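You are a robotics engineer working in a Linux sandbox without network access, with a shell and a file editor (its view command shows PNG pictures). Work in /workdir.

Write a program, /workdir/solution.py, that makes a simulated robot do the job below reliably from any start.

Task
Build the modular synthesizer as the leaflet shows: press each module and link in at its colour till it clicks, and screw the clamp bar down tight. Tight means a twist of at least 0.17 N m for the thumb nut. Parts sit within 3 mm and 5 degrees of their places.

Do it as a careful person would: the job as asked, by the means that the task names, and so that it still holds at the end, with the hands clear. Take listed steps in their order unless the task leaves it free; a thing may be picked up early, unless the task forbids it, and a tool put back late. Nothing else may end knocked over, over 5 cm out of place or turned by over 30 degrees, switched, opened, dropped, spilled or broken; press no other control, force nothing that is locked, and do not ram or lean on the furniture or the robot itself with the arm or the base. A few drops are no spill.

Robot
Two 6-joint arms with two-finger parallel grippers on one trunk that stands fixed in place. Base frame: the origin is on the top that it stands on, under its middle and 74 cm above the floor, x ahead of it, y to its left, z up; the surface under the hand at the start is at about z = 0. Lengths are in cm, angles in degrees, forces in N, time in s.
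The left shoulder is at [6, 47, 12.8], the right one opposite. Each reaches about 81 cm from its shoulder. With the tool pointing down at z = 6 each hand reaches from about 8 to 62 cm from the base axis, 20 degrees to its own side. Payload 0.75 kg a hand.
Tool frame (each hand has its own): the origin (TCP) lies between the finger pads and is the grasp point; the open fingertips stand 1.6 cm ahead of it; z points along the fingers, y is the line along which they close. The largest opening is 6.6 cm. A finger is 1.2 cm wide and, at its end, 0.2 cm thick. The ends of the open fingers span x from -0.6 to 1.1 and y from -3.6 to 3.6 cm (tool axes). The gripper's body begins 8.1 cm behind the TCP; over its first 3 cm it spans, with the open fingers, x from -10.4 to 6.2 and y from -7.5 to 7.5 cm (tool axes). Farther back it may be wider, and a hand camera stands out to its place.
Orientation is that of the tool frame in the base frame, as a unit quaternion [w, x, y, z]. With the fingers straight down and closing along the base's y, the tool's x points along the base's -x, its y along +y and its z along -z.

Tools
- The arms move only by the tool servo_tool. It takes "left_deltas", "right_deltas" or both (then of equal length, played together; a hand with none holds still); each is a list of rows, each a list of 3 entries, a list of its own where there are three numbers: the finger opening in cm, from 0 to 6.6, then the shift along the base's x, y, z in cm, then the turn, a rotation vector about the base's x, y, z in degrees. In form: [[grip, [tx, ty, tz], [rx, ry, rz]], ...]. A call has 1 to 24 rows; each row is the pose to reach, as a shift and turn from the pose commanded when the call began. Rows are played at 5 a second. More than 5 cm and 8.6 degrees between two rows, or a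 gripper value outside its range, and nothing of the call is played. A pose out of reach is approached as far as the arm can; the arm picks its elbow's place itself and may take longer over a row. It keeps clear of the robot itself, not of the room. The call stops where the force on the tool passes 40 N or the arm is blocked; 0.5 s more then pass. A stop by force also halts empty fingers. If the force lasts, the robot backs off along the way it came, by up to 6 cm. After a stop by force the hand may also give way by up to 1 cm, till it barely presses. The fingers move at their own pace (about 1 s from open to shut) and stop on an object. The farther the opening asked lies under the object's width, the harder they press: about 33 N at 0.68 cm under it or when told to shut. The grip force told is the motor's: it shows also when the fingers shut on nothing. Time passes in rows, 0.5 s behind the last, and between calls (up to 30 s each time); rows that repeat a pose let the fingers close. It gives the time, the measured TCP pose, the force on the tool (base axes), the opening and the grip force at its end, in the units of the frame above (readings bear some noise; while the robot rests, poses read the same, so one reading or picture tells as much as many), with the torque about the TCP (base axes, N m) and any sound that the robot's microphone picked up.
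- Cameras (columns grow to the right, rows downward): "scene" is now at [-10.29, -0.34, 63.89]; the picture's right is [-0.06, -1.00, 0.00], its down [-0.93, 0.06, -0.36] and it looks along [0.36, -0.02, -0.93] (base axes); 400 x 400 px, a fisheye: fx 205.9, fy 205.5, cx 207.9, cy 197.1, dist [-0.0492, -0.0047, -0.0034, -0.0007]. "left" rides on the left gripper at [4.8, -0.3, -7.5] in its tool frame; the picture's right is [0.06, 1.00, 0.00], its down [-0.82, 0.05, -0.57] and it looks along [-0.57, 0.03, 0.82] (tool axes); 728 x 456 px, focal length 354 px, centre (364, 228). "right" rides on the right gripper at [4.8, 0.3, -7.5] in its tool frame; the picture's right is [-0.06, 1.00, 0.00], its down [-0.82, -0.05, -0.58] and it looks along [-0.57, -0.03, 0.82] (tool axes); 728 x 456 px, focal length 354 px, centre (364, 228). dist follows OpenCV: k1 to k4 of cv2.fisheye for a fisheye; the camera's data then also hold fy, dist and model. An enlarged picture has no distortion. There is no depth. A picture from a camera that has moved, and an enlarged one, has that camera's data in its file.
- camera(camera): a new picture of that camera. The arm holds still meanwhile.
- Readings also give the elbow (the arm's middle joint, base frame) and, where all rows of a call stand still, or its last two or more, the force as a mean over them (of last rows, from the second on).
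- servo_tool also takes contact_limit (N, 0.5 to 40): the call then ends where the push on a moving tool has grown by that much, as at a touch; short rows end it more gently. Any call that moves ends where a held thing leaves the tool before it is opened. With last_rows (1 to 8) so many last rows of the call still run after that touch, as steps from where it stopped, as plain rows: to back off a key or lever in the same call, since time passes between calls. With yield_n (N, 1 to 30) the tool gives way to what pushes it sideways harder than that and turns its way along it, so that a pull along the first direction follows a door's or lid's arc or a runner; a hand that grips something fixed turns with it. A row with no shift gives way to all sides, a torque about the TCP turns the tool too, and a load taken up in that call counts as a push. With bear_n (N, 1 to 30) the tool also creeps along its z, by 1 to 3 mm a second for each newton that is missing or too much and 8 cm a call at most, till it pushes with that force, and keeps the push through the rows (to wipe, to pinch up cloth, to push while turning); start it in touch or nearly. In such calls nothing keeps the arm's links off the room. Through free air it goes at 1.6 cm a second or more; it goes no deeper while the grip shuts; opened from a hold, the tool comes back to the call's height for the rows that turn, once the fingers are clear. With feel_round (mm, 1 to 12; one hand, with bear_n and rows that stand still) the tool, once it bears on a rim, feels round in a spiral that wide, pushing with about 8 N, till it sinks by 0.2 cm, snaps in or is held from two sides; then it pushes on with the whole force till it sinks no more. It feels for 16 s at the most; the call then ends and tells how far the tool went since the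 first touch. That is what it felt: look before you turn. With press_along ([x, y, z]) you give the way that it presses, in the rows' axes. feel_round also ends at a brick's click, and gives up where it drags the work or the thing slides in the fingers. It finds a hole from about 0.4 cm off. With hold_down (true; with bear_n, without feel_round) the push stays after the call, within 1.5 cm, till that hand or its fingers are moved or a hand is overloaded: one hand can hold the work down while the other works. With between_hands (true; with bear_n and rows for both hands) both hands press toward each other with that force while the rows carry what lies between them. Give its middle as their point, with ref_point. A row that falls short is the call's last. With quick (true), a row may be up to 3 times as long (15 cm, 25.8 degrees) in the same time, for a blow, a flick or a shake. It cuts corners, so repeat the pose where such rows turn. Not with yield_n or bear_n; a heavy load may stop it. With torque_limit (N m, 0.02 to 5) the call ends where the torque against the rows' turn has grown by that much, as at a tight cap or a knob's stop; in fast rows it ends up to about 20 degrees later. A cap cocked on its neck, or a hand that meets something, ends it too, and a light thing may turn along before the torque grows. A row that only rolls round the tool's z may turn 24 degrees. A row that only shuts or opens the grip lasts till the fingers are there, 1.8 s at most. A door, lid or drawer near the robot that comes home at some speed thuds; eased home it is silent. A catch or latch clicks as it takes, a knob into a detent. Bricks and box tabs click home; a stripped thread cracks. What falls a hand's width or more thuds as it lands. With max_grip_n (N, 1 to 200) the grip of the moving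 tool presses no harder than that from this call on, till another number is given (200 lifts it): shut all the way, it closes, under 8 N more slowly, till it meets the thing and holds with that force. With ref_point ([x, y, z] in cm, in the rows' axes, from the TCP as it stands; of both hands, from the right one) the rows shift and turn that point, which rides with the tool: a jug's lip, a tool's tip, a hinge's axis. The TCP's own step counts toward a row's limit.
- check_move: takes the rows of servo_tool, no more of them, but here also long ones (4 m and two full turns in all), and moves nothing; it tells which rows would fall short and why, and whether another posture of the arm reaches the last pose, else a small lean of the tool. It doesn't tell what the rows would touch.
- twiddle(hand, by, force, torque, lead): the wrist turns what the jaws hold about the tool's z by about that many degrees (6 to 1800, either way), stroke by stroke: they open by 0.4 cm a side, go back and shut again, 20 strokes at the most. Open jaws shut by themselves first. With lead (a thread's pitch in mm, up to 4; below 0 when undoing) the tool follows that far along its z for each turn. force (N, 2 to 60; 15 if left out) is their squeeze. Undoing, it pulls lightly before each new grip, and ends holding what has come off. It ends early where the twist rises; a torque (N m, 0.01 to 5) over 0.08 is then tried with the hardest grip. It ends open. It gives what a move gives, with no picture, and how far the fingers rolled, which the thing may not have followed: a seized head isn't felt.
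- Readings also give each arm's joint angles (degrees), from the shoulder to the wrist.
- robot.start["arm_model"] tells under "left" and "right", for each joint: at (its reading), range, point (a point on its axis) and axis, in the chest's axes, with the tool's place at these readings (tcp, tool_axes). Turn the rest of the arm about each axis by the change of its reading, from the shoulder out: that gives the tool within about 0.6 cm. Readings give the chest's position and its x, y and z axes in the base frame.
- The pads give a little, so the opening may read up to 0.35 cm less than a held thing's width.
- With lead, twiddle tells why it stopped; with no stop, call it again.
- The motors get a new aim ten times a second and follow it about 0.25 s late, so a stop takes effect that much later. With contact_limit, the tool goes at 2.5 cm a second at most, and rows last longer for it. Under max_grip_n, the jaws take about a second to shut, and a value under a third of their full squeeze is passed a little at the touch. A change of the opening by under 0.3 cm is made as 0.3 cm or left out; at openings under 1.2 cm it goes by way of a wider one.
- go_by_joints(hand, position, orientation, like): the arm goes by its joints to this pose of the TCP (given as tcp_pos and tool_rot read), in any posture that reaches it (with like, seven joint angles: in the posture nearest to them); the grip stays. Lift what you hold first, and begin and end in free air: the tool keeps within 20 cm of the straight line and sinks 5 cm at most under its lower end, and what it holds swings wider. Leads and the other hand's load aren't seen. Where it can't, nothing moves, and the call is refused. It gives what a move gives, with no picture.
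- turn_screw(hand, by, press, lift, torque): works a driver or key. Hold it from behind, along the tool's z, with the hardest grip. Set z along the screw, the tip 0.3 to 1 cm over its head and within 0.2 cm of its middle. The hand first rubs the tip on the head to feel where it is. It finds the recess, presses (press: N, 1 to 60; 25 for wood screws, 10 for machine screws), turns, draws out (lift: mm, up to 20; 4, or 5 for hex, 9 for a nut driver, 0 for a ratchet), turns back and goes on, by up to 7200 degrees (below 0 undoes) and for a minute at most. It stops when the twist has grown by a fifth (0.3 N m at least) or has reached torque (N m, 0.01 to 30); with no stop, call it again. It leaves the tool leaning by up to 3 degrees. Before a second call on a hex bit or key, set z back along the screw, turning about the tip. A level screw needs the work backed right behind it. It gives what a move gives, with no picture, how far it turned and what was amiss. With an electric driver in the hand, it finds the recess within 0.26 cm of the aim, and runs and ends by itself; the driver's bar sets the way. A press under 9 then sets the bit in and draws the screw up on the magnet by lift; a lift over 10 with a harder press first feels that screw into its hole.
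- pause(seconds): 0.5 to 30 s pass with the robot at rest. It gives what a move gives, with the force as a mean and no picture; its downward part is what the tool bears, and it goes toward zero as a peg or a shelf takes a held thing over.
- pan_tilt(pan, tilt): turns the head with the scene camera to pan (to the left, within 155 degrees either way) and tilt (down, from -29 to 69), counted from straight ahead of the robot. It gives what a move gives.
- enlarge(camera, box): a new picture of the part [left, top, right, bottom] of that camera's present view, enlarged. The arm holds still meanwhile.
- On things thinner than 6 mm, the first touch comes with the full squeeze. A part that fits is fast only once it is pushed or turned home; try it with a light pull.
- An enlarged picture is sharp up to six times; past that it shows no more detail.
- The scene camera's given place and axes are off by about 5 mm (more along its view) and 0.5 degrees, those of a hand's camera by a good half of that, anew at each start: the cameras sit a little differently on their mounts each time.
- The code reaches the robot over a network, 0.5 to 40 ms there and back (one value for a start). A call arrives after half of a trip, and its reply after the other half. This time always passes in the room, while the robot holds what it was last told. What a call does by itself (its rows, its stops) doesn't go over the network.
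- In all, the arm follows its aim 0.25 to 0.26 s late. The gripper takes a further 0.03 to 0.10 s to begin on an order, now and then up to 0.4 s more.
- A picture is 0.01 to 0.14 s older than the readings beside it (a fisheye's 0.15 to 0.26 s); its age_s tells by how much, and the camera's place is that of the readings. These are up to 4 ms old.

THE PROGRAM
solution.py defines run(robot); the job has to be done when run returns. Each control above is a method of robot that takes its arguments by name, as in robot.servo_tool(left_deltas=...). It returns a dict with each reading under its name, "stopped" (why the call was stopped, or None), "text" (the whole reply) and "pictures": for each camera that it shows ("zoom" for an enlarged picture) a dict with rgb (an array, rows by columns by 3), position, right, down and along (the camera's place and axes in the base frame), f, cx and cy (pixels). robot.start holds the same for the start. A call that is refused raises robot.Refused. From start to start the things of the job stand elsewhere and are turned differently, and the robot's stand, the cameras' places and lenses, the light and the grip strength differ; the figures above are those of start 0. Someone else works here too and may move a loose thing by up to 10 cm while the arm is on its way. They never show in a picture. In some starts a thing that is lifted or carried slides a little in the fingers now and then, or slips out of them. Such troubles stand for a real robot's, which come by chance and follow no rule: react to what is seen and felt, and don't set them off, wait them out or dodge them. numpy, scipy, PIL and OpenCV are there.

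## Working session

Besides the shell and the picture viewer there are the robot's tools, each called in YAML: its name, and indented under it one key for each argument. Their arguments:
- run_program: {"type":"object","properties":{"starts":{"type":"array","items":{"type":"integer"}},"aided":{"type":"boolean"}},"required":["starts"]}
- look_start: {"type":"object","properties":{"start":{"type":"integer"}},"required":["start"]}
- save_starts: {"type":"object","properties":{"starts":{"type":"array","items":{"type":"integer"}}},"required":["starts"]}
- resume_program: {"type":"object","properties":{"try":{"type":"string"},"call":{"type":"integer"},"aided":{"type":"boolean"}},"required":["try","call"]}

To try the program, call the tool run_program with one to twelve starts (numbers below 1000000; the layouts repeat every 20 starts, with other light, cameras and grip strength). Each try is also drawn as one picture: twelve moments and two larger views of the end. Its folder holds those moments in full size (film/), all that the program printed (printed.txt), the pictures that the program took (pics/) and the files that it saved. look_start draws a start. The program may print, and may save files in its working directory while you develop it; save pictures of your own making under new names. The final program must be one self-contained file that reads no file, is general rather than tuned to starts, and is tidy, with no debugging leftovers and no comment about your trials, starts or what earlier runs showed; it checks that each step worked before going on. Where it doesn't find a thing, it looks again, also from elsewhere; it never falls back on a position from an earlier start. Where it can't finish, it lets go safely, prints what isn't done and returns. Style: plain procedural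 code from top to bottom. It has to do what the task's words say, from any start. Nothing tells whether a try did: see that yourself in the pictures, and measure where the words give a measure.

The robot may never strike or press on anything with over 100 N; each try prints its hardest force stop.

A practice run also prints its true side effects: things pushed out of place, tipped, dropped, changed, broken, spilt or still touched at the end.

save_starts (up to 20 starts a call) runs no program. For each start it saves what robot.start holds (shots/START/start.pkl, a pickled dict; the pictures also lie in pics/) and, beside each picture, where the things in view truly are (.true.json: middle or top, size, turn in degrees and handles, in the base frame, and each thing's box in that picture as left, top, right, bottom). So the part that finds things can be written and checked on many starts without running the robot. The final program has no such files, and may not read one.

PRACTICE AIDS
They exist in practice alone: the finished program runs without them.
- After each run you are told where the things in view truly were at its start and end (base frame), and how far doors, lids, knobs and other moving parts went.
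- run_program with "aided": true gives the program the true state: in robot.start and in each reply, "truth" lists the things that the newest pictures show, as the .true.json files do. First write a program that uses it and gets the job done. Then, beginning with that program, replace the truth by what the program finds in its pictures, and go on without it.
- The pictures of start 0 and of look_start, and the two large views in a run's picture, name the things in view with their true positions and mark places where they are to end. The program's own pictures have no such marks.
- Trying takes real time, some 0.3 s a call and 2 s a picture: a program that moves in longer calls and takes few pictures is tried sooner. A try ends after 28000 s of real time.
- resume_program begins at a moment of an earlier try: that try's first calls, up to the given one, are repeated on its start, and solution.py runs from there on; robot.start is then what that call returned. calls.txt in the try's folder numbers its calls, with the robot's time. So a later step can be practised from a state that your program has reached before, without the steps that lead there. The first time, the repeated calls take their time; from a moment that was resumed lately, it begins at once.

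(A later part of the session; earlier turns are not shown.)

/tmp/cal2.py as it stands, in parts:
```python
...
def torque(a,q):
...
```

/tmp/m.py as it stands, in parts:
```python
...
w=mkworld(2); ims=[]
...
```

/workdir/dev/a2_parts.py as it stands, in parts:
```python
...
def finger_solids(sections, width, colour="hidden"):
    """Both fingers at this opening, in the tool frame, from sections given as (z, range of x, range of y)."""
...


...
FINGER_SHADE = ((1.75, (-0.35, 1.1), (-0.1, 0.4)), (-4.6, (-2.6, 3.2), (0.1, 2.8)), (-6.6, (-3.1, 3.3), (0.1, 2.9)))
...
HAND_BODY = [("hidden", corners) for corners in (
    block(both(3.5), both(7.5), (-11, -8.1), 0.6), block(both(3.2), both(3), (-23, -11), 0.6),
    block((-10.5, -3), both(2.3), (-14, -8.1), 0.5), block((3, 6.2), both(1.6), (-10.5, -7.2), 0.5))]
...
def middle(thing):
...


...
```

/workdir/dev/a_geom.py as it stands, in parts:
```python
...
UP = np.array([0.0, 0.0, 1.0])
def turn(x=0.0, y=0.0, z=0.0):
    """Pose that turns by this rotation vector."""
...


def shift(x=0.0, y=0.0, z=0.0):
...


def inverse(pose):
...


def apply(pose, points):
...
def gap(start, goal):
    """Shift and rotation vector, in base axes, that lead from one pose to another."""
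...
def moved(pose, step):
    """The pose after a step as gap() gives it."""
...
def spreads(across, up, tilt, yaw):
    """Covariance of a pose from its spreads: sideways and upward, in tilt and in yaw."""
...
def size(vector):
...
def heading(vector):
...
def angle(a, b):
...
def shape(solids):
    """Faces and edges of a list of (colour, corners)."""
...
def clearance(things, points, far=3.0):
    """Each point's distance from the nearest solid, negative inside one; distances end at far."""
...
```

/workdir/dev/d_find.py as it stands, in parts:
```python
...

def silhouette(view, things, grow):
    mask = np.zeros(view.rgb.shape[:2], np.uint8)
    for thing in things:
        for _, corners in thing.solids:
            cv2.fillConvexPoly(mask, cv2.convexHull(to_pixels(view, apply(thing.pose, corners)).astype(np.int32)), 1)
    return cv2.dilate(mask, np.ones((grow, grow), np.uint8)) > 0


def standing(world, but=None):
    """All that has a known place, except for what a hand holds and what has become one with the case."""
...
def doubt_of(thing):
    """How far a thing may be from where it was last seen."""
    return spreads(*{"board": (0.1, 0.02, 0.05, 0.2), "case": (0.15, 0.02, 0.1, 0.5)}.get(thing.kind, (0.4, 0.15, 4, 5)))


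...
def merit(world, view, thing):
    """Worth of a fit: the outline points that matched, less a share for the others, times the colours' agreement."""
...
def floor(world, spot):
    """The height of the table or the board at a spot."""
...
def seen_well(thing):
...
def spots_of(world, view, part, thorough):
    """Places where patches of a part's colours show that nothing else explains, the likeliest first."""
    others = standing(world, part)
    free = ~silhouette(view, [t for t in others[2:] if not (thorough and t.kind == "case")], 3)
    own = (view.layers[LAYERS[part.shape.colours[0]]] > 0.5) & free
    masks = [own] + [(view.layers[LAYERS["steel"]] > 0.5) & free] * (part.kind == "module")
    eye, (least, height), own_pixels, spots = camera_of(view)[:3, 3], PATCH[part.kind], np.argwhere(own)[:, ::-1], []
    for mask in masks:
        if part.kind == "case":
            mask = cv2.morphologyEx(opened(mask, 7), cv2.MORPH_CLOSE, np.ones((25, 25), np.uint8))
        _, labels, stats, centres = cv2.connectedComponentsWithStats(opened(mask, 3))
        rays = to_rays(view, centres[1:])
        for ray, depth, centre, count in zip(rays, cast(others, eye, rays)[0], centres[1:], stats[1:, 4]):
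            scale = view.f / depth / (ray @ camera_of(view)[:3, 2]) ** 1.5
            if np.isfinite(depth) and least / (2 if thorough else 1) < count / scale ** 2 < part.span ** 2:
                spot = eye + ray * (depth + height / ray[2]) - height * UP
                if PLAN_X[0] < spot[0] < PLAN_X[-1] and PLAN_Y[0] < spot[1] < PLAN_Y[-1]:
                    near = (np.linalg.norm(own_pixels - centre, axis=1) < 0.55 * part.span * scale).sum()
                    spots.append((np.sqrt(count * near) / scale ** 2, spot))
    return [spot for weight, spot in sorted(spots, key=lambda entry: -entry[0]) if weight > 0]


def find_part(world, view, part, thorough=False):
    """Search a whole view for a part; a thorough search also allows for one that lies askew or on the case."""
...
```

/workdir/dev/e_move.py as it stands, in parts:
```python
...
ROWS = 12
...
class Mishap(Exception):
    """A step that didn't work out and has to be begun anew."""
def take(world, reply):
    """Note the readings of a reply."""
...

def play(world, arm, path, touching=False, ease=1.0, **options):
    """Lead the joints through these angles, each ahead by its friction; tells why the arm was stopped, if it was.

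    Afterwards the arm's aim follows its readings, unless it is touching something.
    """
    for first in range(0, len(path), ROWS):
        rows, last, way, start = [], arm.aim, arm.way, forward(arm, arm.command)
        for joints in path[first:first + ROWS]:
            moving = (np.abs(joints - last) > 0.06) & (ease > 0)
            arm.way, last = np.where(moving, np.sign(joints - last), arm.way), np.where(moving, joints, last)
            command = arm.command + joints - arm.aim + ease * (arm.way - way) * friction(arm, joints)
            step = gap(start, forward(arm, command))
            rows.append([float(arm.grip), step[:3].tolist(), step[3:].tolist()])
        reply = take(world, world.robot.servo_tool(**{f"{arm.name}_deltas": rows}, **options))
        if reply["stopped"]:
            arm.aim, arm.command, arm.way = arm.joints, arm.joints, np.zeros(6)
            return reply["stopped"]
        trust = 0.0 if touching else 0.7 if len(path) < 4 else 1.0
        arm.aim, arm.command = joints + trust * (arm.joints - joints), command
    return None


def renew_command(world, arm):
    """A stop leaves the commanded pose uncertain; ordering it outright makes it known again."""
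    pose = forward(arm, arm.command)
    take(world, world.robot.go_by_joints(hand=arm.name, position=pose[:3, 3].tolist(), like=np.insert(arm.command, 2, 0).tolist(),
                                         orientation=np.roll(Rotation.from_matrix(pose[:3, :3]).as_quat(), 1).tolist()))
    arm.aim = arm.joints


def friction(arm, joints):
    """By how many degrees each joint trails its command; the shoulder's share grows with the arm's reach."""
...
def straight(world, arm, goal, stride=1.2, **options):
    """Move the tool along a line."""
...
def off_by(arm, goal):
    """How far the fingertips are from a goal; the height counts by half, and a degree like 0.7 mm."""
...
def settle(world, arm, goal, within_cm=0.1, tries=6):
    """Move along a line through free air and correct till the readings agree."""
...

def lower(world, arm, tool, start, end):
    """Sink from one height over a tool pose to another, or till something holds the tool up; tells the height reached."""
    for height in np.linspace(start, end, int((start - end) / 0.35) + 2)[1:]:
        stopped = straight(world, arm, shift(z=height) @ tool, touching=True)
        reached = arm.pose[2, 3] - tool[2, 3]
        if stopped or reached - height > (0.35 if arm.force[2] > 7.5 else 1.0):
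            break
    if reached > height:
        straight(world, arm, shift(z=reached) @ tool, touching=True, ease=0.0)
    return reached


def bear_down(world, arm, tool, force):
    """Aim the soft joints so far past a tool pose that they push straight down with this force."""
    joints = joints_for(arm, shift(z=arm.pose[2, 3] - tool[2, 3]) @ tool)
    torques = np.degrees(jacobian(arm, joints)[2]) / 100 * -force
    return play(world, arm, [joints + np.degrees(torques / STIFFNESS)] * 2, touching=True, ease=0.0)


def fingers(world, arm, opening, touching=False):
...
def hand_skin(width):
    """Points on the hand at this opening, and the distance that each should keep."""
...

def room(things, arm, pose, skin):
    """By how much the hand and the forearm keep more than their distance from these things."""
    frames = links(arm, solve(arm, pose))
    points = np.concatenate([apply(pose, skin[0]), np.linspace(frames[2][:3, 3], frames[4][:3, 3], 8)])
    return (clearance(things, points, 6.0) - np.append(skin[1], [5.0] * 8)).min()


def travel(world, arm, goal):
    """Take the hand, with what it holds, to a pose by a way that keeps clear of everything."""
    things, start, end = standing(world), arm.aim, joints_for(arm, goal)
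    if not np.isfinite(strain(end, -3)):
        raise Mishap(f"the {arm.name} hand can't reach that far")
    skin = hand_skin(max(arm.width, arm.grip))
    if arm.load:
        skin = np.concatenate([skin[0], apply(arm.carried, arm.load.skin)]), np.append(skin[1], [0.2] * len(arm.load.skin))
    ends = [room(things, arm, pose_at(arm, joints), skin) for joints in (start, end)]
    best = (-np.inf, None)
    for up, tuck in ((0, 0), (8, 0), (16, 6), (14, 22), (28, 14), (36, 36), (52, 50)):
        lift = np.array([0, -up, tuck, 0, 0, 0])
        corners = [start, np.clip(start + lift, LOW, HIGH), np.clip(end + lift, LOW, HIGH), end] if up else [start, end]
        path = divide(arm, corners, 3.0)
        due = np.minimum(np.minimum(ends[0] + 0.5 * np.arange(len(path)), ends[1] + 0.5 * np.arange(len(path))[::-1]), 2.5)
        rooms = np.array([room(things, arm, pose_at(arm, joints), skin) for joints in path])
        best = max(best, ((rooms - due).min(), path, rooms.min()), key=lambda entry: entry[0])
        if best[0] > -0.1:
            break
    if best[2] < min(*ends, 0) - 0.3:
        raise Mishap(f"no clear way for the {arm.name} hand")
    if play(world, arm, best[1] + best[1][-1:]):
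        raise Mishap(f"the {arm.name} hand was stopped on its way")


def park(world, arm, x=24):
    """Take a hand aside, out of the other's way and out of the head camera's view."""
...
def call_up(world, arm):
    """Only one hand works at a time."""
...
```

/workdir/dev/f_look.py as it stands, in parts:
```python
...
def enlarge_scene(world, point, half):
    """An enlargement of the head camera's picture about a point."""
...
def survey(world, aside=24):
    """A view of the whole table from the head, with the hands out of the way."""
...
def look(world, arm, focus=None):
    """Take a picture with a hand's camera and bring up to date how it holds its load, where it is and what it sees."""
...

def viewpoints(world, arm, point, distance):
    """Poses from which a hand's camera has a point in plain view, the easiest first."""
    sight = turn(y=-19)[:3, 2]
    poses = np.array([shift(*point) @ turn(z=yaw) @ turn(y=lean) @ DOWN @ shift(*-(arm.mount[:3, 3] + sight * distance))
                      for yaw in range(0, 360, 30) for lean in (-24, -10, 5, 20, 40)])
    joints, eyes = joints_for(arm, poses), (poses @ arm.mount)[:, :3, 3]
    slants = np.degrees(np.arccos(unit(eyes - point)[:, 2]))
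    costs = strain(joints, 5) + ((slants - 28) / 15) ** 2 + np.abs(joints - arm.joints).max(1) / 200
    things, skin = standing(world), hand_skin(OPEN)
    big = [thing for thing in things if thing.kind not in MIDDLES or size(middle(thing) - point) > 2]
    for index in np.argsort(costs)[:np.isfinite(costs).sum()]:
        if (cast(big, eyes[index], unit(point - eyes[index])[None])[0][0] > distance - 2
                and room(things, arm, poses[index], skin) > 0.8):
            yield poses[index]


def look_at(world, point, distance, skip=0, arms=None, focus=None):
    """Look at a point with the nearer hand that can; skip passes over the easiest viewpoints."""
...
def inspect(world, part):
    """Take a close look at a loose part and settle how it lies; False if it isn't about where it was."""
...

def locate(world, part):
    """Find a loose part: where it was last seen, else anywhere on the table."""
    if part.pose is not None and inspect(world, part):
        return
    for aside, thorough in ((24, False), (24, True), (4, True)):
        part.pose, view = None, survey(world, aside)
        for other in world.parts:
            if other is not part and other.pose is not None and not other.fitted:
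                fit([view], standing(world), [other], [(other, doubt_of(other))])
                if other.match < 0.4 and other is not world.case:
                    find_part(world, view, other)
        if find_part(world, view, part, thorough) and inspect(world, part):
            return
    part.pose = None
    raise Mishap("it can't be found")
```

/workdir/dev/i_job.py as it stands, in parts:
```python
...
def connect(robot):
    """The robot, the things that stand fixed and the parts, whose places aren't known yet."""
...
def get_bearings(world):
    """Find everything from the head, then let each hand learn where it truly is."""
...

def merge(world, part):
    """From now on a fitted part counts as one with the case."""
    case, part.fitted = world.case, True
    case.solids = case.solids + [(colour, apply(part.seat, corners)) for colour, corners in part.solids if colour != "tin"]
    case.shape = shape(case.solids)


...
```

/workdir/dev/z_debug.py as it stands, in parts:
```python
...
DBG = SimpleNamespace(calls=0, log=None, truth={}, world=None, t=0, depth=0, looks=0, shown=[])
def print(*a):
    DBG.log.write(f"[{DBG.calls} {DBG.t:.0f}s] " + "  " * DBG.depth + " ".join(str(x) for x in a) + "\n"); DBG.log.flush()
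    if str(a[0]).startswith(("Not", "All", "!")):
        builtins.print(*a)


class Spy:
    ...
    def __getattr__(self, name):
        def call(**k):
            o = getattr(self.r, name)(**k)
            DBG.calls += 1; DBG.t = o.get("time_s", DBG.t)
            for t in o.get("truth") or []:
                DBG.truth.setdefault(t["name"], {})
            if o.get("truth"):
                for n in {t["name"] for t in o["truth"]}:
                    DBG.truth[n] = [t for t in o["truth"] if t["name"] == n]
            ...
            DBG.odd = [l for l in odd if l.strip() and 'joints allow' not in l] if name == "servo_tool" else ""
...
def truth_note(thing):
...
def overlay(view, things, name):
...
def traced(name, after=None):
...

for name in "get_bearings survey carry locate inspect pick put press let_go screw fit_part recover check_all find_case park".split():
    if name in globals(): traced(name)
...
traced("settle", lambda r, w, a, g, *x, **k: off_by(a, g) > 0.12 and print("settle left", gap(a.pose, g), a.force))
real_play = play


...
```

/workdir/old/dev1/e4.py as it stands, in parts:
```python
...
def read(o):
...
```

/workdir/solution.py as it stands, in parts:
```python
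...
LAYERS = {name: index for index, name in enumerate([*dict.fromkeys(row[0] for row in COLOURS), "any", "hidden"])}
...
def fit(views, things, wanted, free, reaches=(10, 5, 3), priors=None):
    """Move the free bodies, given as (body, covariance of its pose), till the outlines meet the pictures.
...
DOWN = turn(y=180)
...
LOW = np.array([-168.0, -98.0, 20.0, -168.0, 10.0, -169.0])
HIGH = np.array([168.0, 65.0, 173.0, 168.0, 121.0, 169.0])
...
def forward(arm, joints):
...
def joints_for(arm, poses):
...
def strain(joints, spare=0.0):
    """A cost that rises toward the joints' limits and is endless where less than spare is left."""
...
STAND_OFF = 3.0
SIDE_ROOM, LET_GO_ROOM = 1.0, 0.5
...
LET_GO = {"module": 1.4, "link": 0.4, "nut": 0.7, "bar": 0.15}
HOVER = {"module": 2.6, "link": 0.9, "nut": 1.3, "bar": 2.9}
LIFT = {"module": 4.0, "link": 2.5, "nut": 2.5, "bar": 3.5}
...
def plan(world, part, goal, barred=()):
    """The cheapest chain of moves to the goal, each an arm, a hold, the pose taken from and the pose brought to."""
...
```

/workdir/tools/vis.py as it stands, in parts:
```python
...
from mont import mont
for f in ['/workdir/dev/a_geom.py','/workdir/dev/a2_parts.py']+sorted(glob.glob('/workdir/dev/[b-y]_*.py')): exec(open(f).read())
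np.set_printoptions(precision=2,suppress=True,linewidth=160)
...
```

View /workdir/view/a.png

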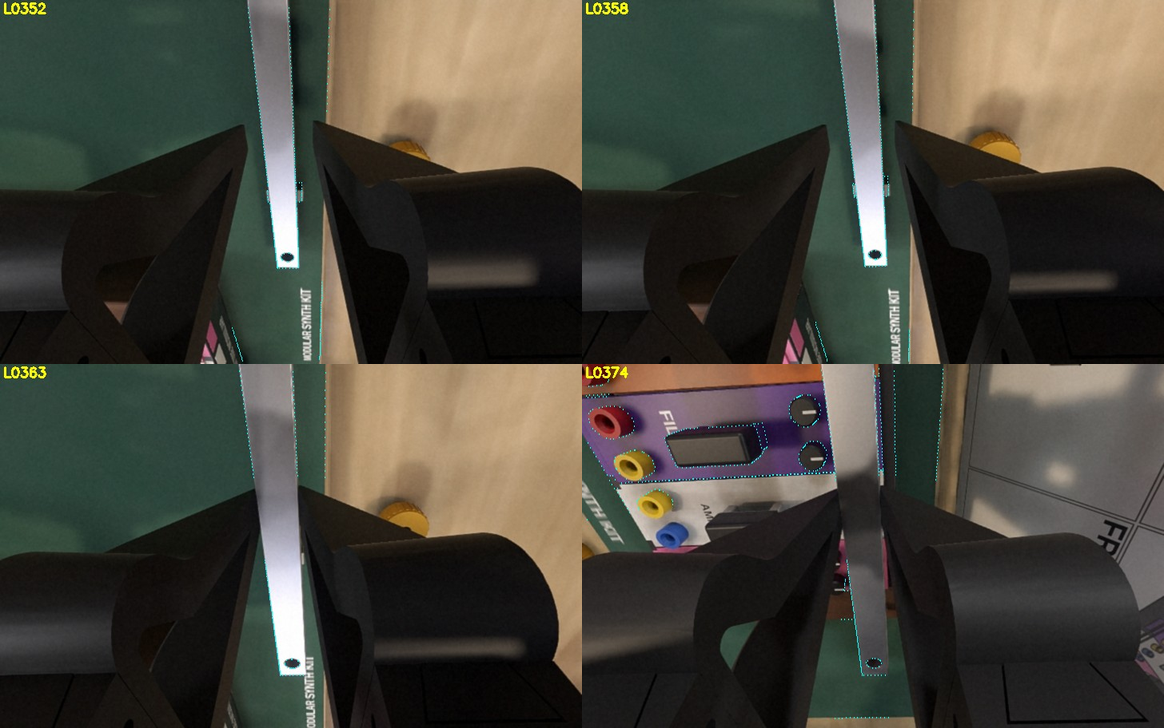

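```bash
cd /workdir && cat > dev/h_handle.py <<'E'

# ---------------------------------------------------------------- picking up and putting down

# kind: a part that stops this far above its place has caught on an edge
CAUGHT = {"module": 1.0, "link": 0.12, "nut": 0.3, "bar": 0.45}
# Shifts for further tries: along the hand camera's view, where it judges worst, and across it.
ASIDE = ((0, 0), (0, 0), (0.18, 0), (-0.18, 0), (0, 0.18), (0, -0.18), (0.36, 0), (-0.36, 0),
         (0.2, 0.2), (-0.2, -0.2), (0.2, -0.2), (-0.2, 0.2), (0.55, 0), (-0.55, 0))


def holding(arm):
    return arm.hold.width - 0.45 < arm.width < arm.hold.width + 0.3


def sight(world, arm, thing):
    """Look, and make sure that the hand's load is still in it and that a thing is where it was."""
    look(world, arm, thing)
    if arm.load and not (holding(arm) and arm.load.match + 0.3 * arm.load.likeness > 0.5):
        raise Mishap("it has slipped in the fingers")
    if thing and thing.sighted > 25 and thing.match < 0.35:
        raise Mishap(f"the {thing.name} isn't where it was")


def home_in(world, arm, thing, goal):
    """Bring the tool to goal(), a pose that depends on what the camera sees, till a look confirms it."""
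    for _ in range(4):
        sight(world, arm, thing)
        if off_by(arm, goal()) < 0.15:
            return
        settle(world, arm, goal())


def centred(carried, hold):
    """Closing fingers turn a part square to their pads and push it to the middle."""
    due = inverse(hold.pose)
    return moved(due, gap(due, carried) * (1, 0, 1, 0, 1, 0))


def pick(world, part, move):
    arm, part.pose = move.arm, move.start
    arm.hold, before = move.hold, move.hold.pose @ shift(z=-STAND_OFF)
    call_up(world, arm)
    fingers(world, arm, arm.hold.width + SIDE_ROOM)
    travel(world, arm, part.pose @ before)
    home_in(world, arm, part, lambda: part.pose @ before)
    straight(world, arm, part.pose @ arm.hold.pose @ shift(z=-0.5))
    settle(world, arm, part.pose @ arm.hold.pose, 0.1, 3)
    fingers(world, arm, 0)
    if not holding(arm):
        raise Mishap("the fingers missed it")
    arm.load, arm.carried, arm.origin = part, centred(inverse(arm.pose) @ part.pose, arm.hold), arm.pose
    straight(world, arm, shift(z=LIFT[part.kind]) @ arm.pose)
    sight(world, arm, None)


def let_go(world, arm):
    """Open the fingers just enough and draw them away."""
    arm.load = None
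    if arm.grip < arm.width - 0.2:
        fingers(world, arm, arm.width + LET_GO_ROOM + 0.15, touching=True)
    straight(world, arm, arm.pose @ shift(z=-STAND_OFF))


def set_down(world, arm, tool):
    """Lay the load on the table, with the hand at about this pose."""
    travel(world, arm, shift(z=3.5) @ tool)
    settle(world, arm, shift(z=1.5) @ tool, 0.3)
    lower(world, arm, tool, 1.5, -0.5)
    let_go(world, arm)


def put_back(world, arm):
    """Lay the load down as it was taken, at the nearest free place."""
    things, skin = standing(world), hand_skin(arm.width + SIDE_ROOM)
    for step in sorted(itertools.product(range(-21, 22, 3), repeat=2), key=size):
        tool = shift(*step) @ arm.origin
        points = apply(tool @ arm.carried, arm.load.skin)
        floors = [floor(world, point) for point in points[ConvexHull(points[:, :2]).vertices]]
        drop = floors[0] - points[:, 2].min()
        tool, points = shift(z=drop) @ tool, points + drop * UP
        if (np.ptp(floors) == 0 and points[:, 0].min() > 4 and clearance(things[2:], points).min() > 1.0
                and clearance(things[:2], points).min() > -0.1 and room(things, arm, shift(z=0.4) @ tool, skin) > 0
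                and all(np.isfinite(strain(joints_for(arm, shift(z=z) @ tool), 1)) for z in (0, 3.5))):
            return set_down(world, arm, tool)
    set_down(world, arm, arm.origin)


def insert(world, arm, place):
    """Lower the load into a place in the case; where it catches on an edge, lift it and try a little aside."""
    def tool(height):
        return shift(z=height) @ world.case.pose @ place @ inverse(arm.carried)

    kind = arm.load.kind
    travel(world, arm, tool(LIFT[kind] + 2))
    home_in(world, arm, world.case, lambda: tool(LIFT[kind]))
    for aside in ASIDE:
        if room(standing(world), arm, tool(0.3), hand_skin(arm.width)) < -0.2:
            raise Mishap("it sits askew in the fingers")
        settle(world, arm, tool(HOVER[kind]), 0.3)
        home_in(world, arm, world.case, lambda: tool(HOVER[kind]))
        ahead = turn(z=heading((arm.pose @ arm.mount)[:3, 2]))
        aim = shift(*apply(ahead, (*aside, 0)) - misjudged(world, arm)) @ tool(0)
        settle(world, arm, shift(z=HOVER[kind] - 0.25) @ aim, 0.07, 4)
        world.clicks = 0
        if lower(world, arm, aim, HOVER[kind] - 0.25, -0.5, CAUGHT[kind]) < CAUGHT[kind]:
            return
    raise Mishap("it won't go in")


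def carry(world, part, tried):
    """Bring a part into its seat, by way of other places where it has to be taken anew; tells the arm that holds it there."""
    for _ in range(6):
        locate(world, part)
        moves = plan(world, part, world.case.pose @ shift(z=LET_GO[part.kind]) @ part.seat, tried)
        if not moves:
            raise Mishap("no hand can take it as it lies")
        arm, end, place = moves[0].arm, moves[0].end, inverse(world.case.pose) @ moves[0].end
        tried.append(moves[0].key)
        pick(world, part, moves[0])
        if len(moves) > 1:
            set_down(world, arm, end @ inverse(arm.carried))
            continue
        if part.kind == "nut":
            renew_command(world, arm)
            tool = end @ arm.hold.pose
            place = place @ turn(z=joints_for(arm, tool)[5] - turning_range(world, arm, tool)[0])
        insert(world, arm, place)
        return arm
    raise Mishap("it keeps lying awkwardly")

E
cat > dev/h2_fasten.py <<'E'

# ---------------------------------------------------------------- pressing and screwing

THREAD, LEAD = 0.58, 0.1  # how far a nut has to go down its stud, and how far it goes in a turn
TIGHT, AIMED_TWIST, RESISTING = 0.17, 0.25, 0.07  # N m


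def confirm(world, arm, part):
    """Make sure by a look that a part sits in its seat."""
    part.pose = seat = world.case.pose @ part.seat
    look(world, arm, part)
    if part.sighted < 10:
        look_at(world, middle(part), 16, focus=part)
    if part.match < 0.4 or size(gap(seat, part.pose)[:3]) > 0.45 or angle(seat[:3, 2], part.pose[:3, 2]) > 5:
        raise Mishap("it doesn't sit right")


def press(world, part):
    """Push a part home with the shut fingertips, harder and harder till it clicks."""
    top, options = apply(shift(z=LET_GO[part.kind]) @ part.seat, (0, 0, part.shape.high[2])), []
    for arm, yaw in itertools.product(world.arms, range(0, 360, 90)):
        place = shift(*top) @ turn(z=yaw) @ DOWN @ shift(-0.3, 0, -1.6)
        tool = world.case.pose @ place
        spare = room(standing(world, part), arm, tool, hand_skin(0))
        cost = max(strain(joints_for(arm, shift(z=z) @ tool), 2) for z in (0, 3)) + size(arm.pose[:3, 3] - tool[:3, 3]) / 100
        options.append((cost + (spare < 0.1) * (5 - spare), arm, place))
    cost, arm, place = min(options, key=lambda entry: entry[0])
    if not np.isfinite(cost):
        raise Mishap("neither hand can stand over it")
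    call_up(world, arm)
    fingers(world, arm, 0)
    travel(world, arm, shift(z=3.0) @ world.case.pose @ place)
    home_in(world, arm, world.case, lambda: shift(z=2.0) @ world.case.pose @ place)
    sight(world, arm, part)
    tool = world.case.pose @ place
    settle(world, arm, shift(z=1.3) @ tool)
    lower(world, arm, tool, 1.3, -LET_GO[part.kind] - 0.5)
    for force in range(9, 46, 3):
        if world.clicks or arm.pose[2, 3] < tool[2, 3] - LET_GO[part.kind] - 0.6 or bear_down(world, arm, tool, force):
            break
    straight(world, arm, shift(z=2.0) @ tool)
    if not world.clicks:
        raise Mishap("it didn't click")
    confirm(world, arm, part)


def turning_range(world, arm, tool):
    """The widest span of the last joint's angle over which the hand stands clear at a nut."""
    things, skin, now = [t for t in standing(world) if t.kind != "nut"], hand_skin(3.5), joints_for(arm, tool)[5]
    angles = np.arange(LOW[5] + 4, HIGH[5] - 4, 10)
    clear = [room(things, arm, tool @ turn(z=roll - now), skin) > 0 for roll in angles]
    runs = [[roll for roll, _ in run] for free, run in itertools.groupby(zip(angles, clear), lambda entry: entry[1]) if free]
    widest = max(runs, key=len, default=[])
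    if len(widest) < 5:
        raise Mishap("there is no room to turn it")
    return widest[0], widest[-1]


def roll_to(world, arm, roll):
    """Turn the last joint alone."""
    path = np.linspace(arm.aim, np.append(arm.aim[:5], roll), int(abs(roll - arm.aim[5]) / 7) + 2)[1:]
    if play(world, arm, path, touching=True):
        raise Mishap("the wrist was stopped")


def stroke(world, part, last):
    """Turn the held nut on till the wrist is at its last angle or the nut is tight; tells the hardest twist that it took.

    The twist is what the wrist's torque has beyond its usual value, which is the joint's own friction.
    """
    arm, twists = part.arm, [0.0]
    while arm.aim[5] < last - 1 and sum(twist > RESISTING for twist in twists) < 10 and np.mean(twists[-2:]) < AIMED_TWIST:
        step = min(4 if max(twists[-2:]) > RESISTING else 18, last - arm.aim[5])
        roll_to(world, arm, arm.aim[5] + step)
        if not holding(arm):
            break
        part.turned += step
        part.torques.append(arm.torque[2])
        twists.append(arm.torque[2] - np.median(part.torques[:30]))
    return max(np.convolve(twists, (0.5, 0.5)))


def start_thread(world, part, arm):
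    """Give a nut that has just been set on its stud the first stroke."""
    part.arm, part.hold, part.turned, part.torques, arm.load = arm, arm.hold, 0.0, [], None
    stroke(world, part, turning_range(world, arm, arm.pose)[1])
    let_go(world, arm)


def screw(world, part):
    """Run a nut down its stud, stroke by stroke, till it takes more than the twist that is asked for."""
    def tool(roll):
        part.pose = world.case.pose @ part.seat @ shift(z=max(THREAD - LEAD * part.turned / 360, 0))
        pose = part.pose @ part.hold.pose
        return pose @ turn(z=roll - joints_for(arm, pose)[5])

    arm, twists, opening = part.arm, [], part.hold.width + SIDE_ROOM
    first, last = turning_range(world, arm, tool(0))
    call_up(world, arm)
    arm.hold = part.hold
    fingers(world, arm, opening)
    travel(world, arm, shift(z=STAND_OFF) @ tool(first))
    renew_command(world, arm)
    home_in(world, arm, world.case, lambda: shift(z=2) @ tool(first))
    settle(world, arm, tool(first))
    for _ in range(80):
        home_in(world, arm, world.case, lambda: tool(first))
        fingers(world, arm, 0, touching=True)
        if not holding(arm):
            raise Mishap("the fingers missed it")
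        twists.append(stroke(world, part, last))
        if twists[-1] >= AIMED_TWIST or sum(twist > TIGHT for twist in twists) > 2 or part.turned > 4000:
            break
        fingers(world, arm, opening, touching=True)
        roll_to(world, arm, first)
        arm.aim = arm.joints
    let_go(world, arm)
    if max(twists) < TIGHT:
        raise Mishap("it doesn't get tight")
    confirm(world, arm, part)
E
python3 - <<'E'
p='dev/i_job.py'; s=open(p).read()
a=s.index('def merge(')
s=s[:a]+'''def in_seat(world, part):
    """Whether a close look shows a part in its seat, be it not yet home."""
    known, part.pose = part.pose, world.case.pose @ shift(z=LET_GO[part.kind] / 2) @ part.seat
    view = look_at(world, middle(part), 13 + 0.5 * part.span)
    for height in (LET_GO[part.kind], 0):
        part.pose = world.case.pose @ shift(z=height) @ part.seat
        fit([view], standing(world), [part], [(part, doubt_of(part))])
        merit(world, view, part)
        miss = gap(world.case.pose @ part.seat, part.pose)
        if seen_well(part) and size(miss[:2]) < 0.4 and miss[2] < LET_GO[part.kind] + 0.25 and size(miss[3:5]) < 8:
            return True
    part.pose = known
    return False


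def recover(world):
    """After a mishap: draw back, look over the table anew and lay down what a hand still holds."""
    for arm in world.arms:
        if arm.load and not holding(arm):
            arm.load.pose, arm.load = None, None
        if arm.load and room(standing(world), arm, arm.pose, load_skin(arm)) < 1.0:
            straight(world, arm, shift(z=LIFT[arm.load.kind]) @ arm.pose)
        elif not arm.load and room(standing(world), arm, arm.pose, hand_skin(arm.width)) < 1.0:
            let_go(world, arm)
    review(world, survey(world))
    for arm in world.arms:
        if arm.load:
            put_back(world, arm)


def fit_part(world, part):
    """Bring a part to its seat and fasten it there, beginning anew after a mishap; tells whether that worked."""
    tried, placed = [], False
    for attempt in range(8):
        try:
            if attempt:
                recover(world)
            if not (placed and in_seat(world, part)):
                placed, arm = False, carry(world, part, tried)
                placed = True
                if part.kind == "nut":
                    start_thread(world, part, arm)
                else:
                    let_go(world, arm)
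            if part.kind == "nut":
                screw(world, part)
            elif part.kind == "bar":
                confirm(world, arm, part)
            else:
                press(world, part)
            return True
        except (Mishap, world.robot.Refused) as trouble:
            print(f"{part.name}: {trouble}")
    return False


def merge(world, part):
    """From now on a fitted part counts as one with the case."""
    case, part.fitted = world.case, True
    case.solids = case.solids + [(colour, apply(part.seat, corners)) for colour, corners in part.solids if colour != "tin"]
    case.shape = shape(case.solids)


def run(robot):
    world = connect(robot)
    try:
        get_bearings(world)
        for part in world.parts[1:]:
            if not fit_part(world, part):
                recover(world)
                break
            merge(world, part)
        for arm in world.arms:
            park(world, arm)
    except (Mishap, robot.Refused) as trouble:
        print(f"Stopped: {trouble}")
    left = [part.name for part in world.parts[1:] if not part.fitted]
    print("Not done: " + ", ".join(left) if left else "All parts are fitted.")
'''
open(p,'w').write(s)

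p='dev/e_move.py'; s=open(p).read()
a=s.index('def play('); b=s.index('def renew_command(')
s=s[:a]+'''def play(world, arm, path, touching=False, ease=1.0):
    """Lead the joints through these angles, each ahead by its friction; tells why the arm was stopped, if it was.

    The command keeps its lead over the aim. Afterwards the aim follows the readings, unless the arm is touching something.
    """
    for first in range(0, len(path), ROWS):
        steps, last, way, start = [np.zeros(6)], arm.aim, arm.way, forward(arm, arm.command)
        for joints in path[first:first + ROWS]:
            moving = (np.abs(joints - last) > 0.06) & (ease > 0)
            arm.way, last = np.where(moving, np.sign(joints - last), arm.way), np.where(moving, joints, last)
            command = arm.command + joints - arm.aim + ease * (arm.way - way) * friction(arm, joints)
            step = gap(start, forward(arm, command))
            too_long = size((step - steps[-1])[:3]) > 4.8 or size((step - steps[-1])[3:]) > 8.2
            steps += [(steps[-1] + step) / 2, step] if too_long else [step]
        rows = [[float(arm.grip), step[:3].tolist(), step[3:].tolist()] for step in steps[1:]]
        reply = take(world, world.robot.servo_tool(**{f"{arm.name}_deltas": rows}))
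        if reply["stopped"]:
            arm.aim, arm.command, arm.way = arm.joints, arm.joints, np.zeros(6)
            return reply["stopped"]
        trust = 0.0 if touching else 0.7 if len(path) < 4 else 1.0
        arm.aim, arm.command = joints + trust * (arm.joints - joints), command
    return None


'''+s[b:]
a=s.index('def lower('); b=s.index('def bear_down(')
s=s[:a]+'''def lower(world, arm, tool, start, end, firmly_under=-np.inf):
    """Sink from one height over a tool pose to another, or till something holds the tool up; tells the height reached."""
    for height in np.linspace(start, end, int((start - end) / 0.35) + 2)[1:]:
        stopped = straight(world, arm, shift(z=height) @ tool, touching=True)
        reached = arm.pose[2, 3] - tool[2, 3]
        pushing = arm.force[2] > (12.0 if reached < firmly_under + 0.6 * (firmly_under > 0.9) else 7.5)
        if stopped or reached - height > (0.35 if pushing else 1.3):
            break
    if reached > height:
        straight(world, arm, shift(z=reached) @ tool, touching=True, ease=0.0)
    return reached


'''+s[b:]
s=s.replace('''    skin = hand_skin(max(arm.width, arm.grip))
    if arm.load:
        skin = np.concatenate([skin[0], apply(arm.carried, arm.load.skin)]), np.append(skin[1], [0.2] * len(arm.load.skin))
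''','''    skin = load_skin(arm) if arm.load else hand_skin(max(arm.width, arm.grip))
''')
s=s.replace('''def room(things''','''def load_skin(arm):
    """The same for a hand together with what it holds."""
    points, margins = hand_skin(arm.width)
    return np.concatenate([points, apply(arm.carried, arm.load.skin)]), np.append(margins, [0.2] * len(arm.load.skin))


def room(things''')
open(p,'w').write(s)

p='dev/f_look.py'; s=open(p).read()
s=s.replace('''def viewpoints(''','''def misjudged(world, arm):
    """By how much the head camera sees the load lie aside of where its hand takes it to be, reckoned from the case."""
    load, case, head, believed = arm.load, world.case, SimpleNamespace(pose=world.head.pose), arm.load.pose
    view = develop(enlarge_scene(world, (middle(load) + middle(case)) / 2, 40), head, np.eye(4), world.head.tint)
    things = standing(world) + [SimpleNamespace(shape=shape(HAND_BODY + finger_solids(FINGER_SHADE, arm.width)), pose=arm.pose)]
    fit([view], things + [load], [case], [(head, spreads(0.3, 0.3, 0.3, 0.3))], (12, 7, 4))
    if case.sighted > 150 and case.match < 0.25:
        raise Mishap("the case isn't where it was")
    fit([view], things, [case, load], [(head, spreads(0.1, 0.1, 0.1, 0.1)), (load, spreads(0.25, 0.04, 0.4, 0.5))], (9, 5, 3))
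    miss, load.pose = gap(believed, load.pose)[:3] * (1, 1, 0), believed
    return miss * (load.sighted > 20 and load.match > 0.5 and case.sighted > 60 and case.match > 0.4)


def viewpoints(''')
a=s.index('def locate(')
s=s[:a]+'''def review(world, view):
    """Find anew, in a view from the head, whatever isn't where it was last seen."""
    lost = []
    for part in world.parts:
        if part.fitted or any(arm.load is part for arm in world.arms):
            continue
        known = part.pose
        if known is not None:
            fit([view], standing(world), [part], [(part, doubt_of(part))])
            merit(world, view, part)
        gone = known is None or (part.sighted >= 10 and part.match + part.likeness < 0.8)
        part.pose = None if gone and part is not world.case else known
        lost += [(part, known)] * gone
    for part, known in lost:
        if not find_part(world, view, part) and not find_part(world, view, part, True) and part is world.case:
            part.pose = known


def locate(world, part):
    """Find a loose part: where it was last seen, else anywhere on the table."""
    for aside in (None, 24, 4):
        if aside:
            part.pose = None
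            review(world, survey(world, aside))
        if part.pose is not None and inspect(world, part):
            return
    part.pose = None
    raise Mishap("it can't be found")
'''
open(p,'w').write(s)

p='dev/d_find.py'; s=open(p).read()
s=s.replace('"case": (0.15, 0.02, 0.1, 0.5)','"case": (0.15, 0.003, 0.02, 0.5)')
s=s.replace('''def silhouette(view, things, grow):
    mask = np.zeros(view.rgb.shape[:2], np.uint8)
    for thing in things:
        for _, corners in thing.solids:
            cv2''','''def silhouette(view, things, grow, only=None):
    """Where these things show, or only their solids of one colour."""
    mask = np.zeros(view.rgb.shape[:2], np.uint8)
    for thing in things:
        for corners in (corners for colour, corners in thing.solids if only in (None, colour)):
            cv2''')
s=s.replace('''    others = standing(world, part)
    free = ~silhouette(view, [t for t in others[2:] if not (thorough and t.kind == "case")], 3)
    own = (view.layers[LAYERS[part.shape.colours[0]]] > 0.5) & free
''','''    others, colours = standing(world, part), [part.shape.colours[0]]
    free = ~silhouette(view, [t for t in others[2:] if not (thorough and t.kind == "case")], 3)
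    free &= ~silhouette(view, [t for t in others if t.kind == "case"], 5, colours[0])
    if part.kind == "case":
        colours += [other.shape.colours[0] for other in world.parts if other.fitted]
    own = (view.layers[[LAYERS[colour] for colour in colours]].max(0) > 0.5) & free
''')
open(p,'w').write(s)

p='dev/z_debug.py'; s=open(p).read()
s=s.replace('"get_bearings survey carry locate inspect pick put press let_go screw fit_part recover check_all find_case park"','"get_bearings survey carry locate inspect pick insert set_down put_back press screw fit_part recover in_seat confirm"')
s=s.replace('''    if str(a[0]).startswith(("Not", "All", "!")):''','''    if str(a[0]).startswith(("Not", "All", "!", "Stopped")) or (len(a) == 1 and ": " in str(a[0])):''')
s=s.replace('''real_play = play
''','''traced("lower", lambda r, w, a, tool, *x: print("LOWER", a.load and a.load.name, round(r, 2), gap(tool, a.pose)[:2], "F", a.force[2]))
traced("stroke", lambda r, w, p, last: print("STROKE", round(p.turned), round(r, 2), "idle", round(np.median(p.torques[:30]), 3), np.array(p.torques[-6:]) if r > 0.07 else "", "w", p.arm.width, "grip", DBG.grip, "case", w.case.pose[:2, 3], round(heading(w.case.pose[:3, 0]), 1)))
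traced("turning_range", lambda r, w, a, t: print("range", a.name, r))
traced("bear_down", lambda r, w, a, t, f: (w.clicks or r) and print("PRESS", f, gap(t, a.pose)[:3], a.force, w.clicks))
real_develop = develop


def develop(*a):
    DBG.view = real_develop(*a)
    return DBG.view


def after_head(r, world, arm):
    hand = SimpleNamespace(shape=shape(HAND_BODY + finger_solids(FINGER_SHADE, arm.width)), pose=arm.pose, kind="hand")
    overlay(DBG.view, standing(world) + [arm.load, hand], f"H{DBG.calls:04d}")
    print("HEAD", arm.load.name, r[:2], f"{arm.load.sighted}/{arm.load.match:.2f} case {world.case.sighted}/{world.case.match:.2f}", *((truth_note(arm.load), truth_note(world.case)) if DBG.truth else ()))


traced("misjudged", after_head)
traced("survey", lambda v, w, *a: cv2.imwrite(f"S{DBG.calls:04d}.jpg", v.rgb.clip(0, 255).astype(np.uint8)[..., ::-1]))
real_play = play
''')
s=s.replace('''            DBG.calls += 1;''','''            DBG.grip = max(o.get("left_grip_force", 0), o.get("right_grip_force", 0))
            DBG.calls += 1;''')
open(p,'w').write(s)
E
cat > build.sh <<'E'
#!/bin/bash
cd /workdir
F="dev/a_geom.py dev/a2_parts.py $(ls dev/[b-h]_*.py) dev/h2_fasten.py dev/i_job.py"
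if [ "$1" = final ]; then cat $F > solution.py; else cat $F $1 dev/z_debug.py > solution.py; fi
python3 -m py_compile solution.py && wc -l solution.py
E
sed -i "s#+sorted(glob.glob('/workdir/dev/\[b-y\]_\*.py'))#+sorted(glob.glob('/workdir/dev/[b-y]*_*.py'))#" tools/vis.py; grep -n glob tools/vis.py | cut -c1-200
cat > tools/sum.sh <<'E'
#!/bin/bash
# sum.sh run_dir_prefix [pattern] [width]
for d in /workdir/runs/$1*; do echo "== $(basename $d)"; sed -E 's/^\[([0-9]+) [0-9]+s\] +/\1 /; s/  +/ /g; s/np.float64//g; s/ module//g; s/thumb //g' $d/log.txt | grep -E "^[0-9]+ (${2:-LOWER [a-z]|HEAD|PRESS|MISHAP|!|Not|All|Stopped|reply.*(stopped|thud|crack)})" | uniq -f1 | cut -c1-${3:-150}; done
E
chmod +x tools/sum.sh; ./build.sh
```

```text
2:import pickle,sys,json,time,copy,glob
5:for f in ['/workdir/dev/a_geom.py','/workdir/dev/a2_parts.py']+sorted(glob.glob('/workdir/dev/[b-y]*_*.py')): exec(open(f).read())
1799 solution.py
```

run_program:
  starts: [3,0,12]
  aided: true

```text
start 3: the program ran to its end; ended at 198 s after 149 calls; force stops 1, the hardest at 42 N; side effects: none; picture: runs/018_start3/film.png
truly, at the start (base frame, cm): synthesizer case middle [33.3, -7.1, 4.5], turned -90.0 degrees; clamp bar middle [20.8, -27.6, 2.4], turned -90.0 degrees; orange oscillator module middle [30.3, -38.3, 2.9], turned 54.0 degrees; purple filter module middle [34.3, 9.9, 4.1], turned -92.0 degrees; white amplifier module middle [36.2, 16.1, 2.9], turned 98.0 degrees; pink output module middle [35.4, -27.9, 2.9], turned 78.0 degrees; thumb nut middle [14.4, -23.9, 0.8], turned 47.0 degrees; red shorting link middle [22.5, 10.0, 1.7], turned 166.0 degrees; blue shorting link middle [14.5, 27.6, 0.6], turned -56.0 degrees; synthesizer kit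 board middle [30.8, -7.1, 1.0], turned -90.0 degrees; synthesizer leaflet middle [54.2, -8.6, 13.3], turned -89.0 degrees; yellow kids t-shirt middle [31.2, 37.7, 2.7], its own corners (two of the hem, then the upper outer ends) [[24.3, 39.2, 0.1], [37.8, 48.7, 0.7], [38.8, 35.0, 0.2], [31.0, 36.4, 0.1]], the middle of its top edge [37.4, 34.9, 0.6], 20% lying open
truly, at the end (base frame, cm): synthesizer case middle [33.3, -7.1, 4.5], turned -90.0 degrees; clamp bar middle [20.8, -27.6, 2.4], turned -90.0 degrees; orange oscillator module middle [33.3, -1.5, 4.9], turned 90.0 degrees; purple filter module middle [34.3, 9.9, 4.1], turned -92.0 degrees; white amplifier module middle [36.2, 16.1, 2.9], turned 98.0 degrees; pink output module middle [35.4, -27.9, 2.9], turned 78.0 degrees; thumb nut middle [14.7, -14.4, 0.8], turned -17.0 degrees; thumb nut middle [14.4, -23.9, 0.8], turned 47.0 degrees; red shorting link middle [22.5, 10.1, 1.7], turned 166.0 degrees; yellow shorting link middle [22.3, 6.9, 2.4], turned -90.0 degrees; blue shorting link middle [14.5, 27.6, 0.6], turned -56.0 degrees; yellow kids t-shirt middle [31.2, 37.7, 2.7], its own corners (two of the hem, then the upper outer ends) [[24.3, 39.2, 0.1], [37.8, 48.7, 0.7], [38.8, 35.0, 0.2], [31.0, 36.4, 0.1]], the middle of its top edge [37.4, 34.9, 0.6], 20% lying open
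orange module: it didn't click
!    1796, in run
   1659, in run
   1627, in fit_part
   1615, in recover
   1121, in review
TypeError: can't multiply sequence by non-int of type 'numpy.bool'

! calls 149 cpu 27

start 0: the program ran to its end; ended at 83 s after 41 calls; force stops 0; side effects: none; picture: runs/018_start0/film.png
truly, at the start (base frame, cm): synthesizer case middle [33.3, 2.9, 4.5], turned -90.0 degrees; clamp bar middle [20.8, -17.6, 2.4], turned -90.0 degrees; orange oscillator module middle [36.3, -26.0, 2.9], turned -144.0 degrees; purple filter module middle [35.4, 20.5, 2.9], turned 75.0 degrees; white amplifier module middle [38.8, 30.6, 2.9], turned 56.0 degrees; pink output module middle [31.6, -12.4, 2.9], turned 98.0 degrees; red shorting link middle [9.7, 20.0, 0.6], turned 174.0 degrees; blue shorting link middle [10.6, 25.8, 0.6], turned 124.0 degrees; synthesizer kit board middle [30.8, 2.9, 1.0], turned -90.0 degrees; yellow kids t-shirt middle [31.2, 47.7, 2.7], its own corners (two of the hem, then the upper outer ends) [[24.3, 49.2, 0.1], [37.8, 58.7, 0.7], [38.8, 45.0, 0.2], [31.0, 46.4, 0.1]], the middle of its top edge [37.4, 44.9, 0.6], 20% lying open; synthesizer leaflet middle [54.5, -0.9, 13.3], turned -90.0 degrees
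truly, at the end (base frame, cm): synthesizer case middle [33.3, 2.9, 4.5], turned -90.0 degrees; clamp bar middle [20.8, -17.6, 2.4], turned -90.0 degrees; orange oscillator module middle [36.3, -26.0, 2.9], turned -144.0 degrees; purple filter module middle [35.4, 20.5, 2.9], turned 75.0 degrees; white amplifier module middle [38.8, 30.6, 2.9], turned 56.0 degrees; pink output module middle [31.6, -12.4, 2.9], turned 98.0 degrees; thumb nut middle [17.3, 15.2, 1.0], turned -20.0 degrees; red shorting link middle [9.7, 20.0, 0.6], turned 174.0 degrees; yellow shorting link middle [22.3, 16.9, 2.4], turned -90.0 degrees; blue shorting link middle [10.6, 25.8, 0.6], turned 124.0 degrees; yellow kids t-shirt middle [31.2, 47.7, 2.7], its own corners (two of the hem, then the upper outer ends) [[24.3, 49.2, 0.1], [37.8, 58.7, 0.7], [38.8, 45.0, 0.2], [31.0, 46.4, 0.1]], the middle of its top edge [37.4, 44.9, 0.6], 20% lying open
!    1796, in run
   1659, in run
   1629, in fit_part
   1394, in carry
   1132, in locate
   1121, in review
TypeError: can't multiply sequence by non-int of type 'numpy.bool'

! calls 41 cpu 40

start 12: the program ran to its end; ended at 533 s after 412 calls; force stops 0; side effects: none; picture: runs/018_start12/film.png
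truly, at the start (base frame, cm): synthesizer case middle [33.5, -5.6, 4.5], turned 91.0 degrees; clamp bar middle [20.8, -27.6, 2.4], turned -90.0 degrees; orange oscillator module middle [39.9, -35.9, 2.9], turned -122.0 degrees; purple filter module middle [34.3, 9.9, 4.1], turned -92.0 degrees; white amplifier module middle [36.2, 16.9, 2.9], turned 88.0 degrees; pink output module middle [34.3, -24.1, 4.1], turned -93.0 degrees; red shorting link middle [19.0, 12.3, 1.7], turned 107.0 degrees; yellow shorting link middle [11.7, 7.5, 0.6], turned -88.0 degrees; blue shorting link middle [24.0, 23.5, 1.7], turned 35.0 degrees; synthesizer kit board middle [30.8, -7.1, 1.0], turned -90.0 degrees; synthesizer leaflet middle [53.9, -7.1, 13.3], turned -90.0 degrees; yellow kids t-shirt middle [31.2, 37.7, 2.7], its own corners (two of the hem, then the upper outer ends) [[24.3, 39.2, 0.1], [37.8, 48.7, 0.7], [38.8, 35.0, 0.2], [31.0, 36.4, 0.1]], the middle of its top edge [37.4, 34.9, 0.6], 20% lying open
truly, at the end (base frame, cm): synthesizer case middle [33.5, -5.6, 4.5], turned 91.0 degrees; clamp bar middle [24.7, -13.2, 1.6], turned -89.0 degrees; orange oscillator module middle [33.6, -11.2, 4.9], turned 91.0 degrees; purple filter module middle [33.5, -7.5, 4.9], turned 91.0 degrees; white amplifier module middle [33.5, -3.8, 4.9], turned 91.0 degrees; pink output module middle [33.4, -0.1, 4.9], turned 91.0 degrees; thumb nut middle [19.9, -5.5, 1.9], turned -80.0 degrees; thumb nut middle [13.9, -10.0, 0.8], turned -128.0 degrees; red shorting link middle [19.0, 12.3, 1.7], turned 107.0 degrees; yellow shorting link middle [11.7, 7.5, 0.6], turned -88.0 degrees; yellow kids t-shirt middle [31.2, 37.7, 2.7], its own corners (two of the hem, then the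 upper outer ends) [[24.3, 39.2, 0.1], [37.8, 48.7, 0.7], [38.8, 35.0, 0.2], [31.0, 36.4, 0.1]], the middle of its top edge [37.4, 34.9, 0.6], 20% lying open
clamp bar: the right hand was stopped on its way
!    1796, in run
   1659, in run
   1627, in fit_part
   1615, in recover
   1121, in review
TypeError: can't multiply sequence by non-int of type 'numpy.bool'

! calls 412 cpu 36
```

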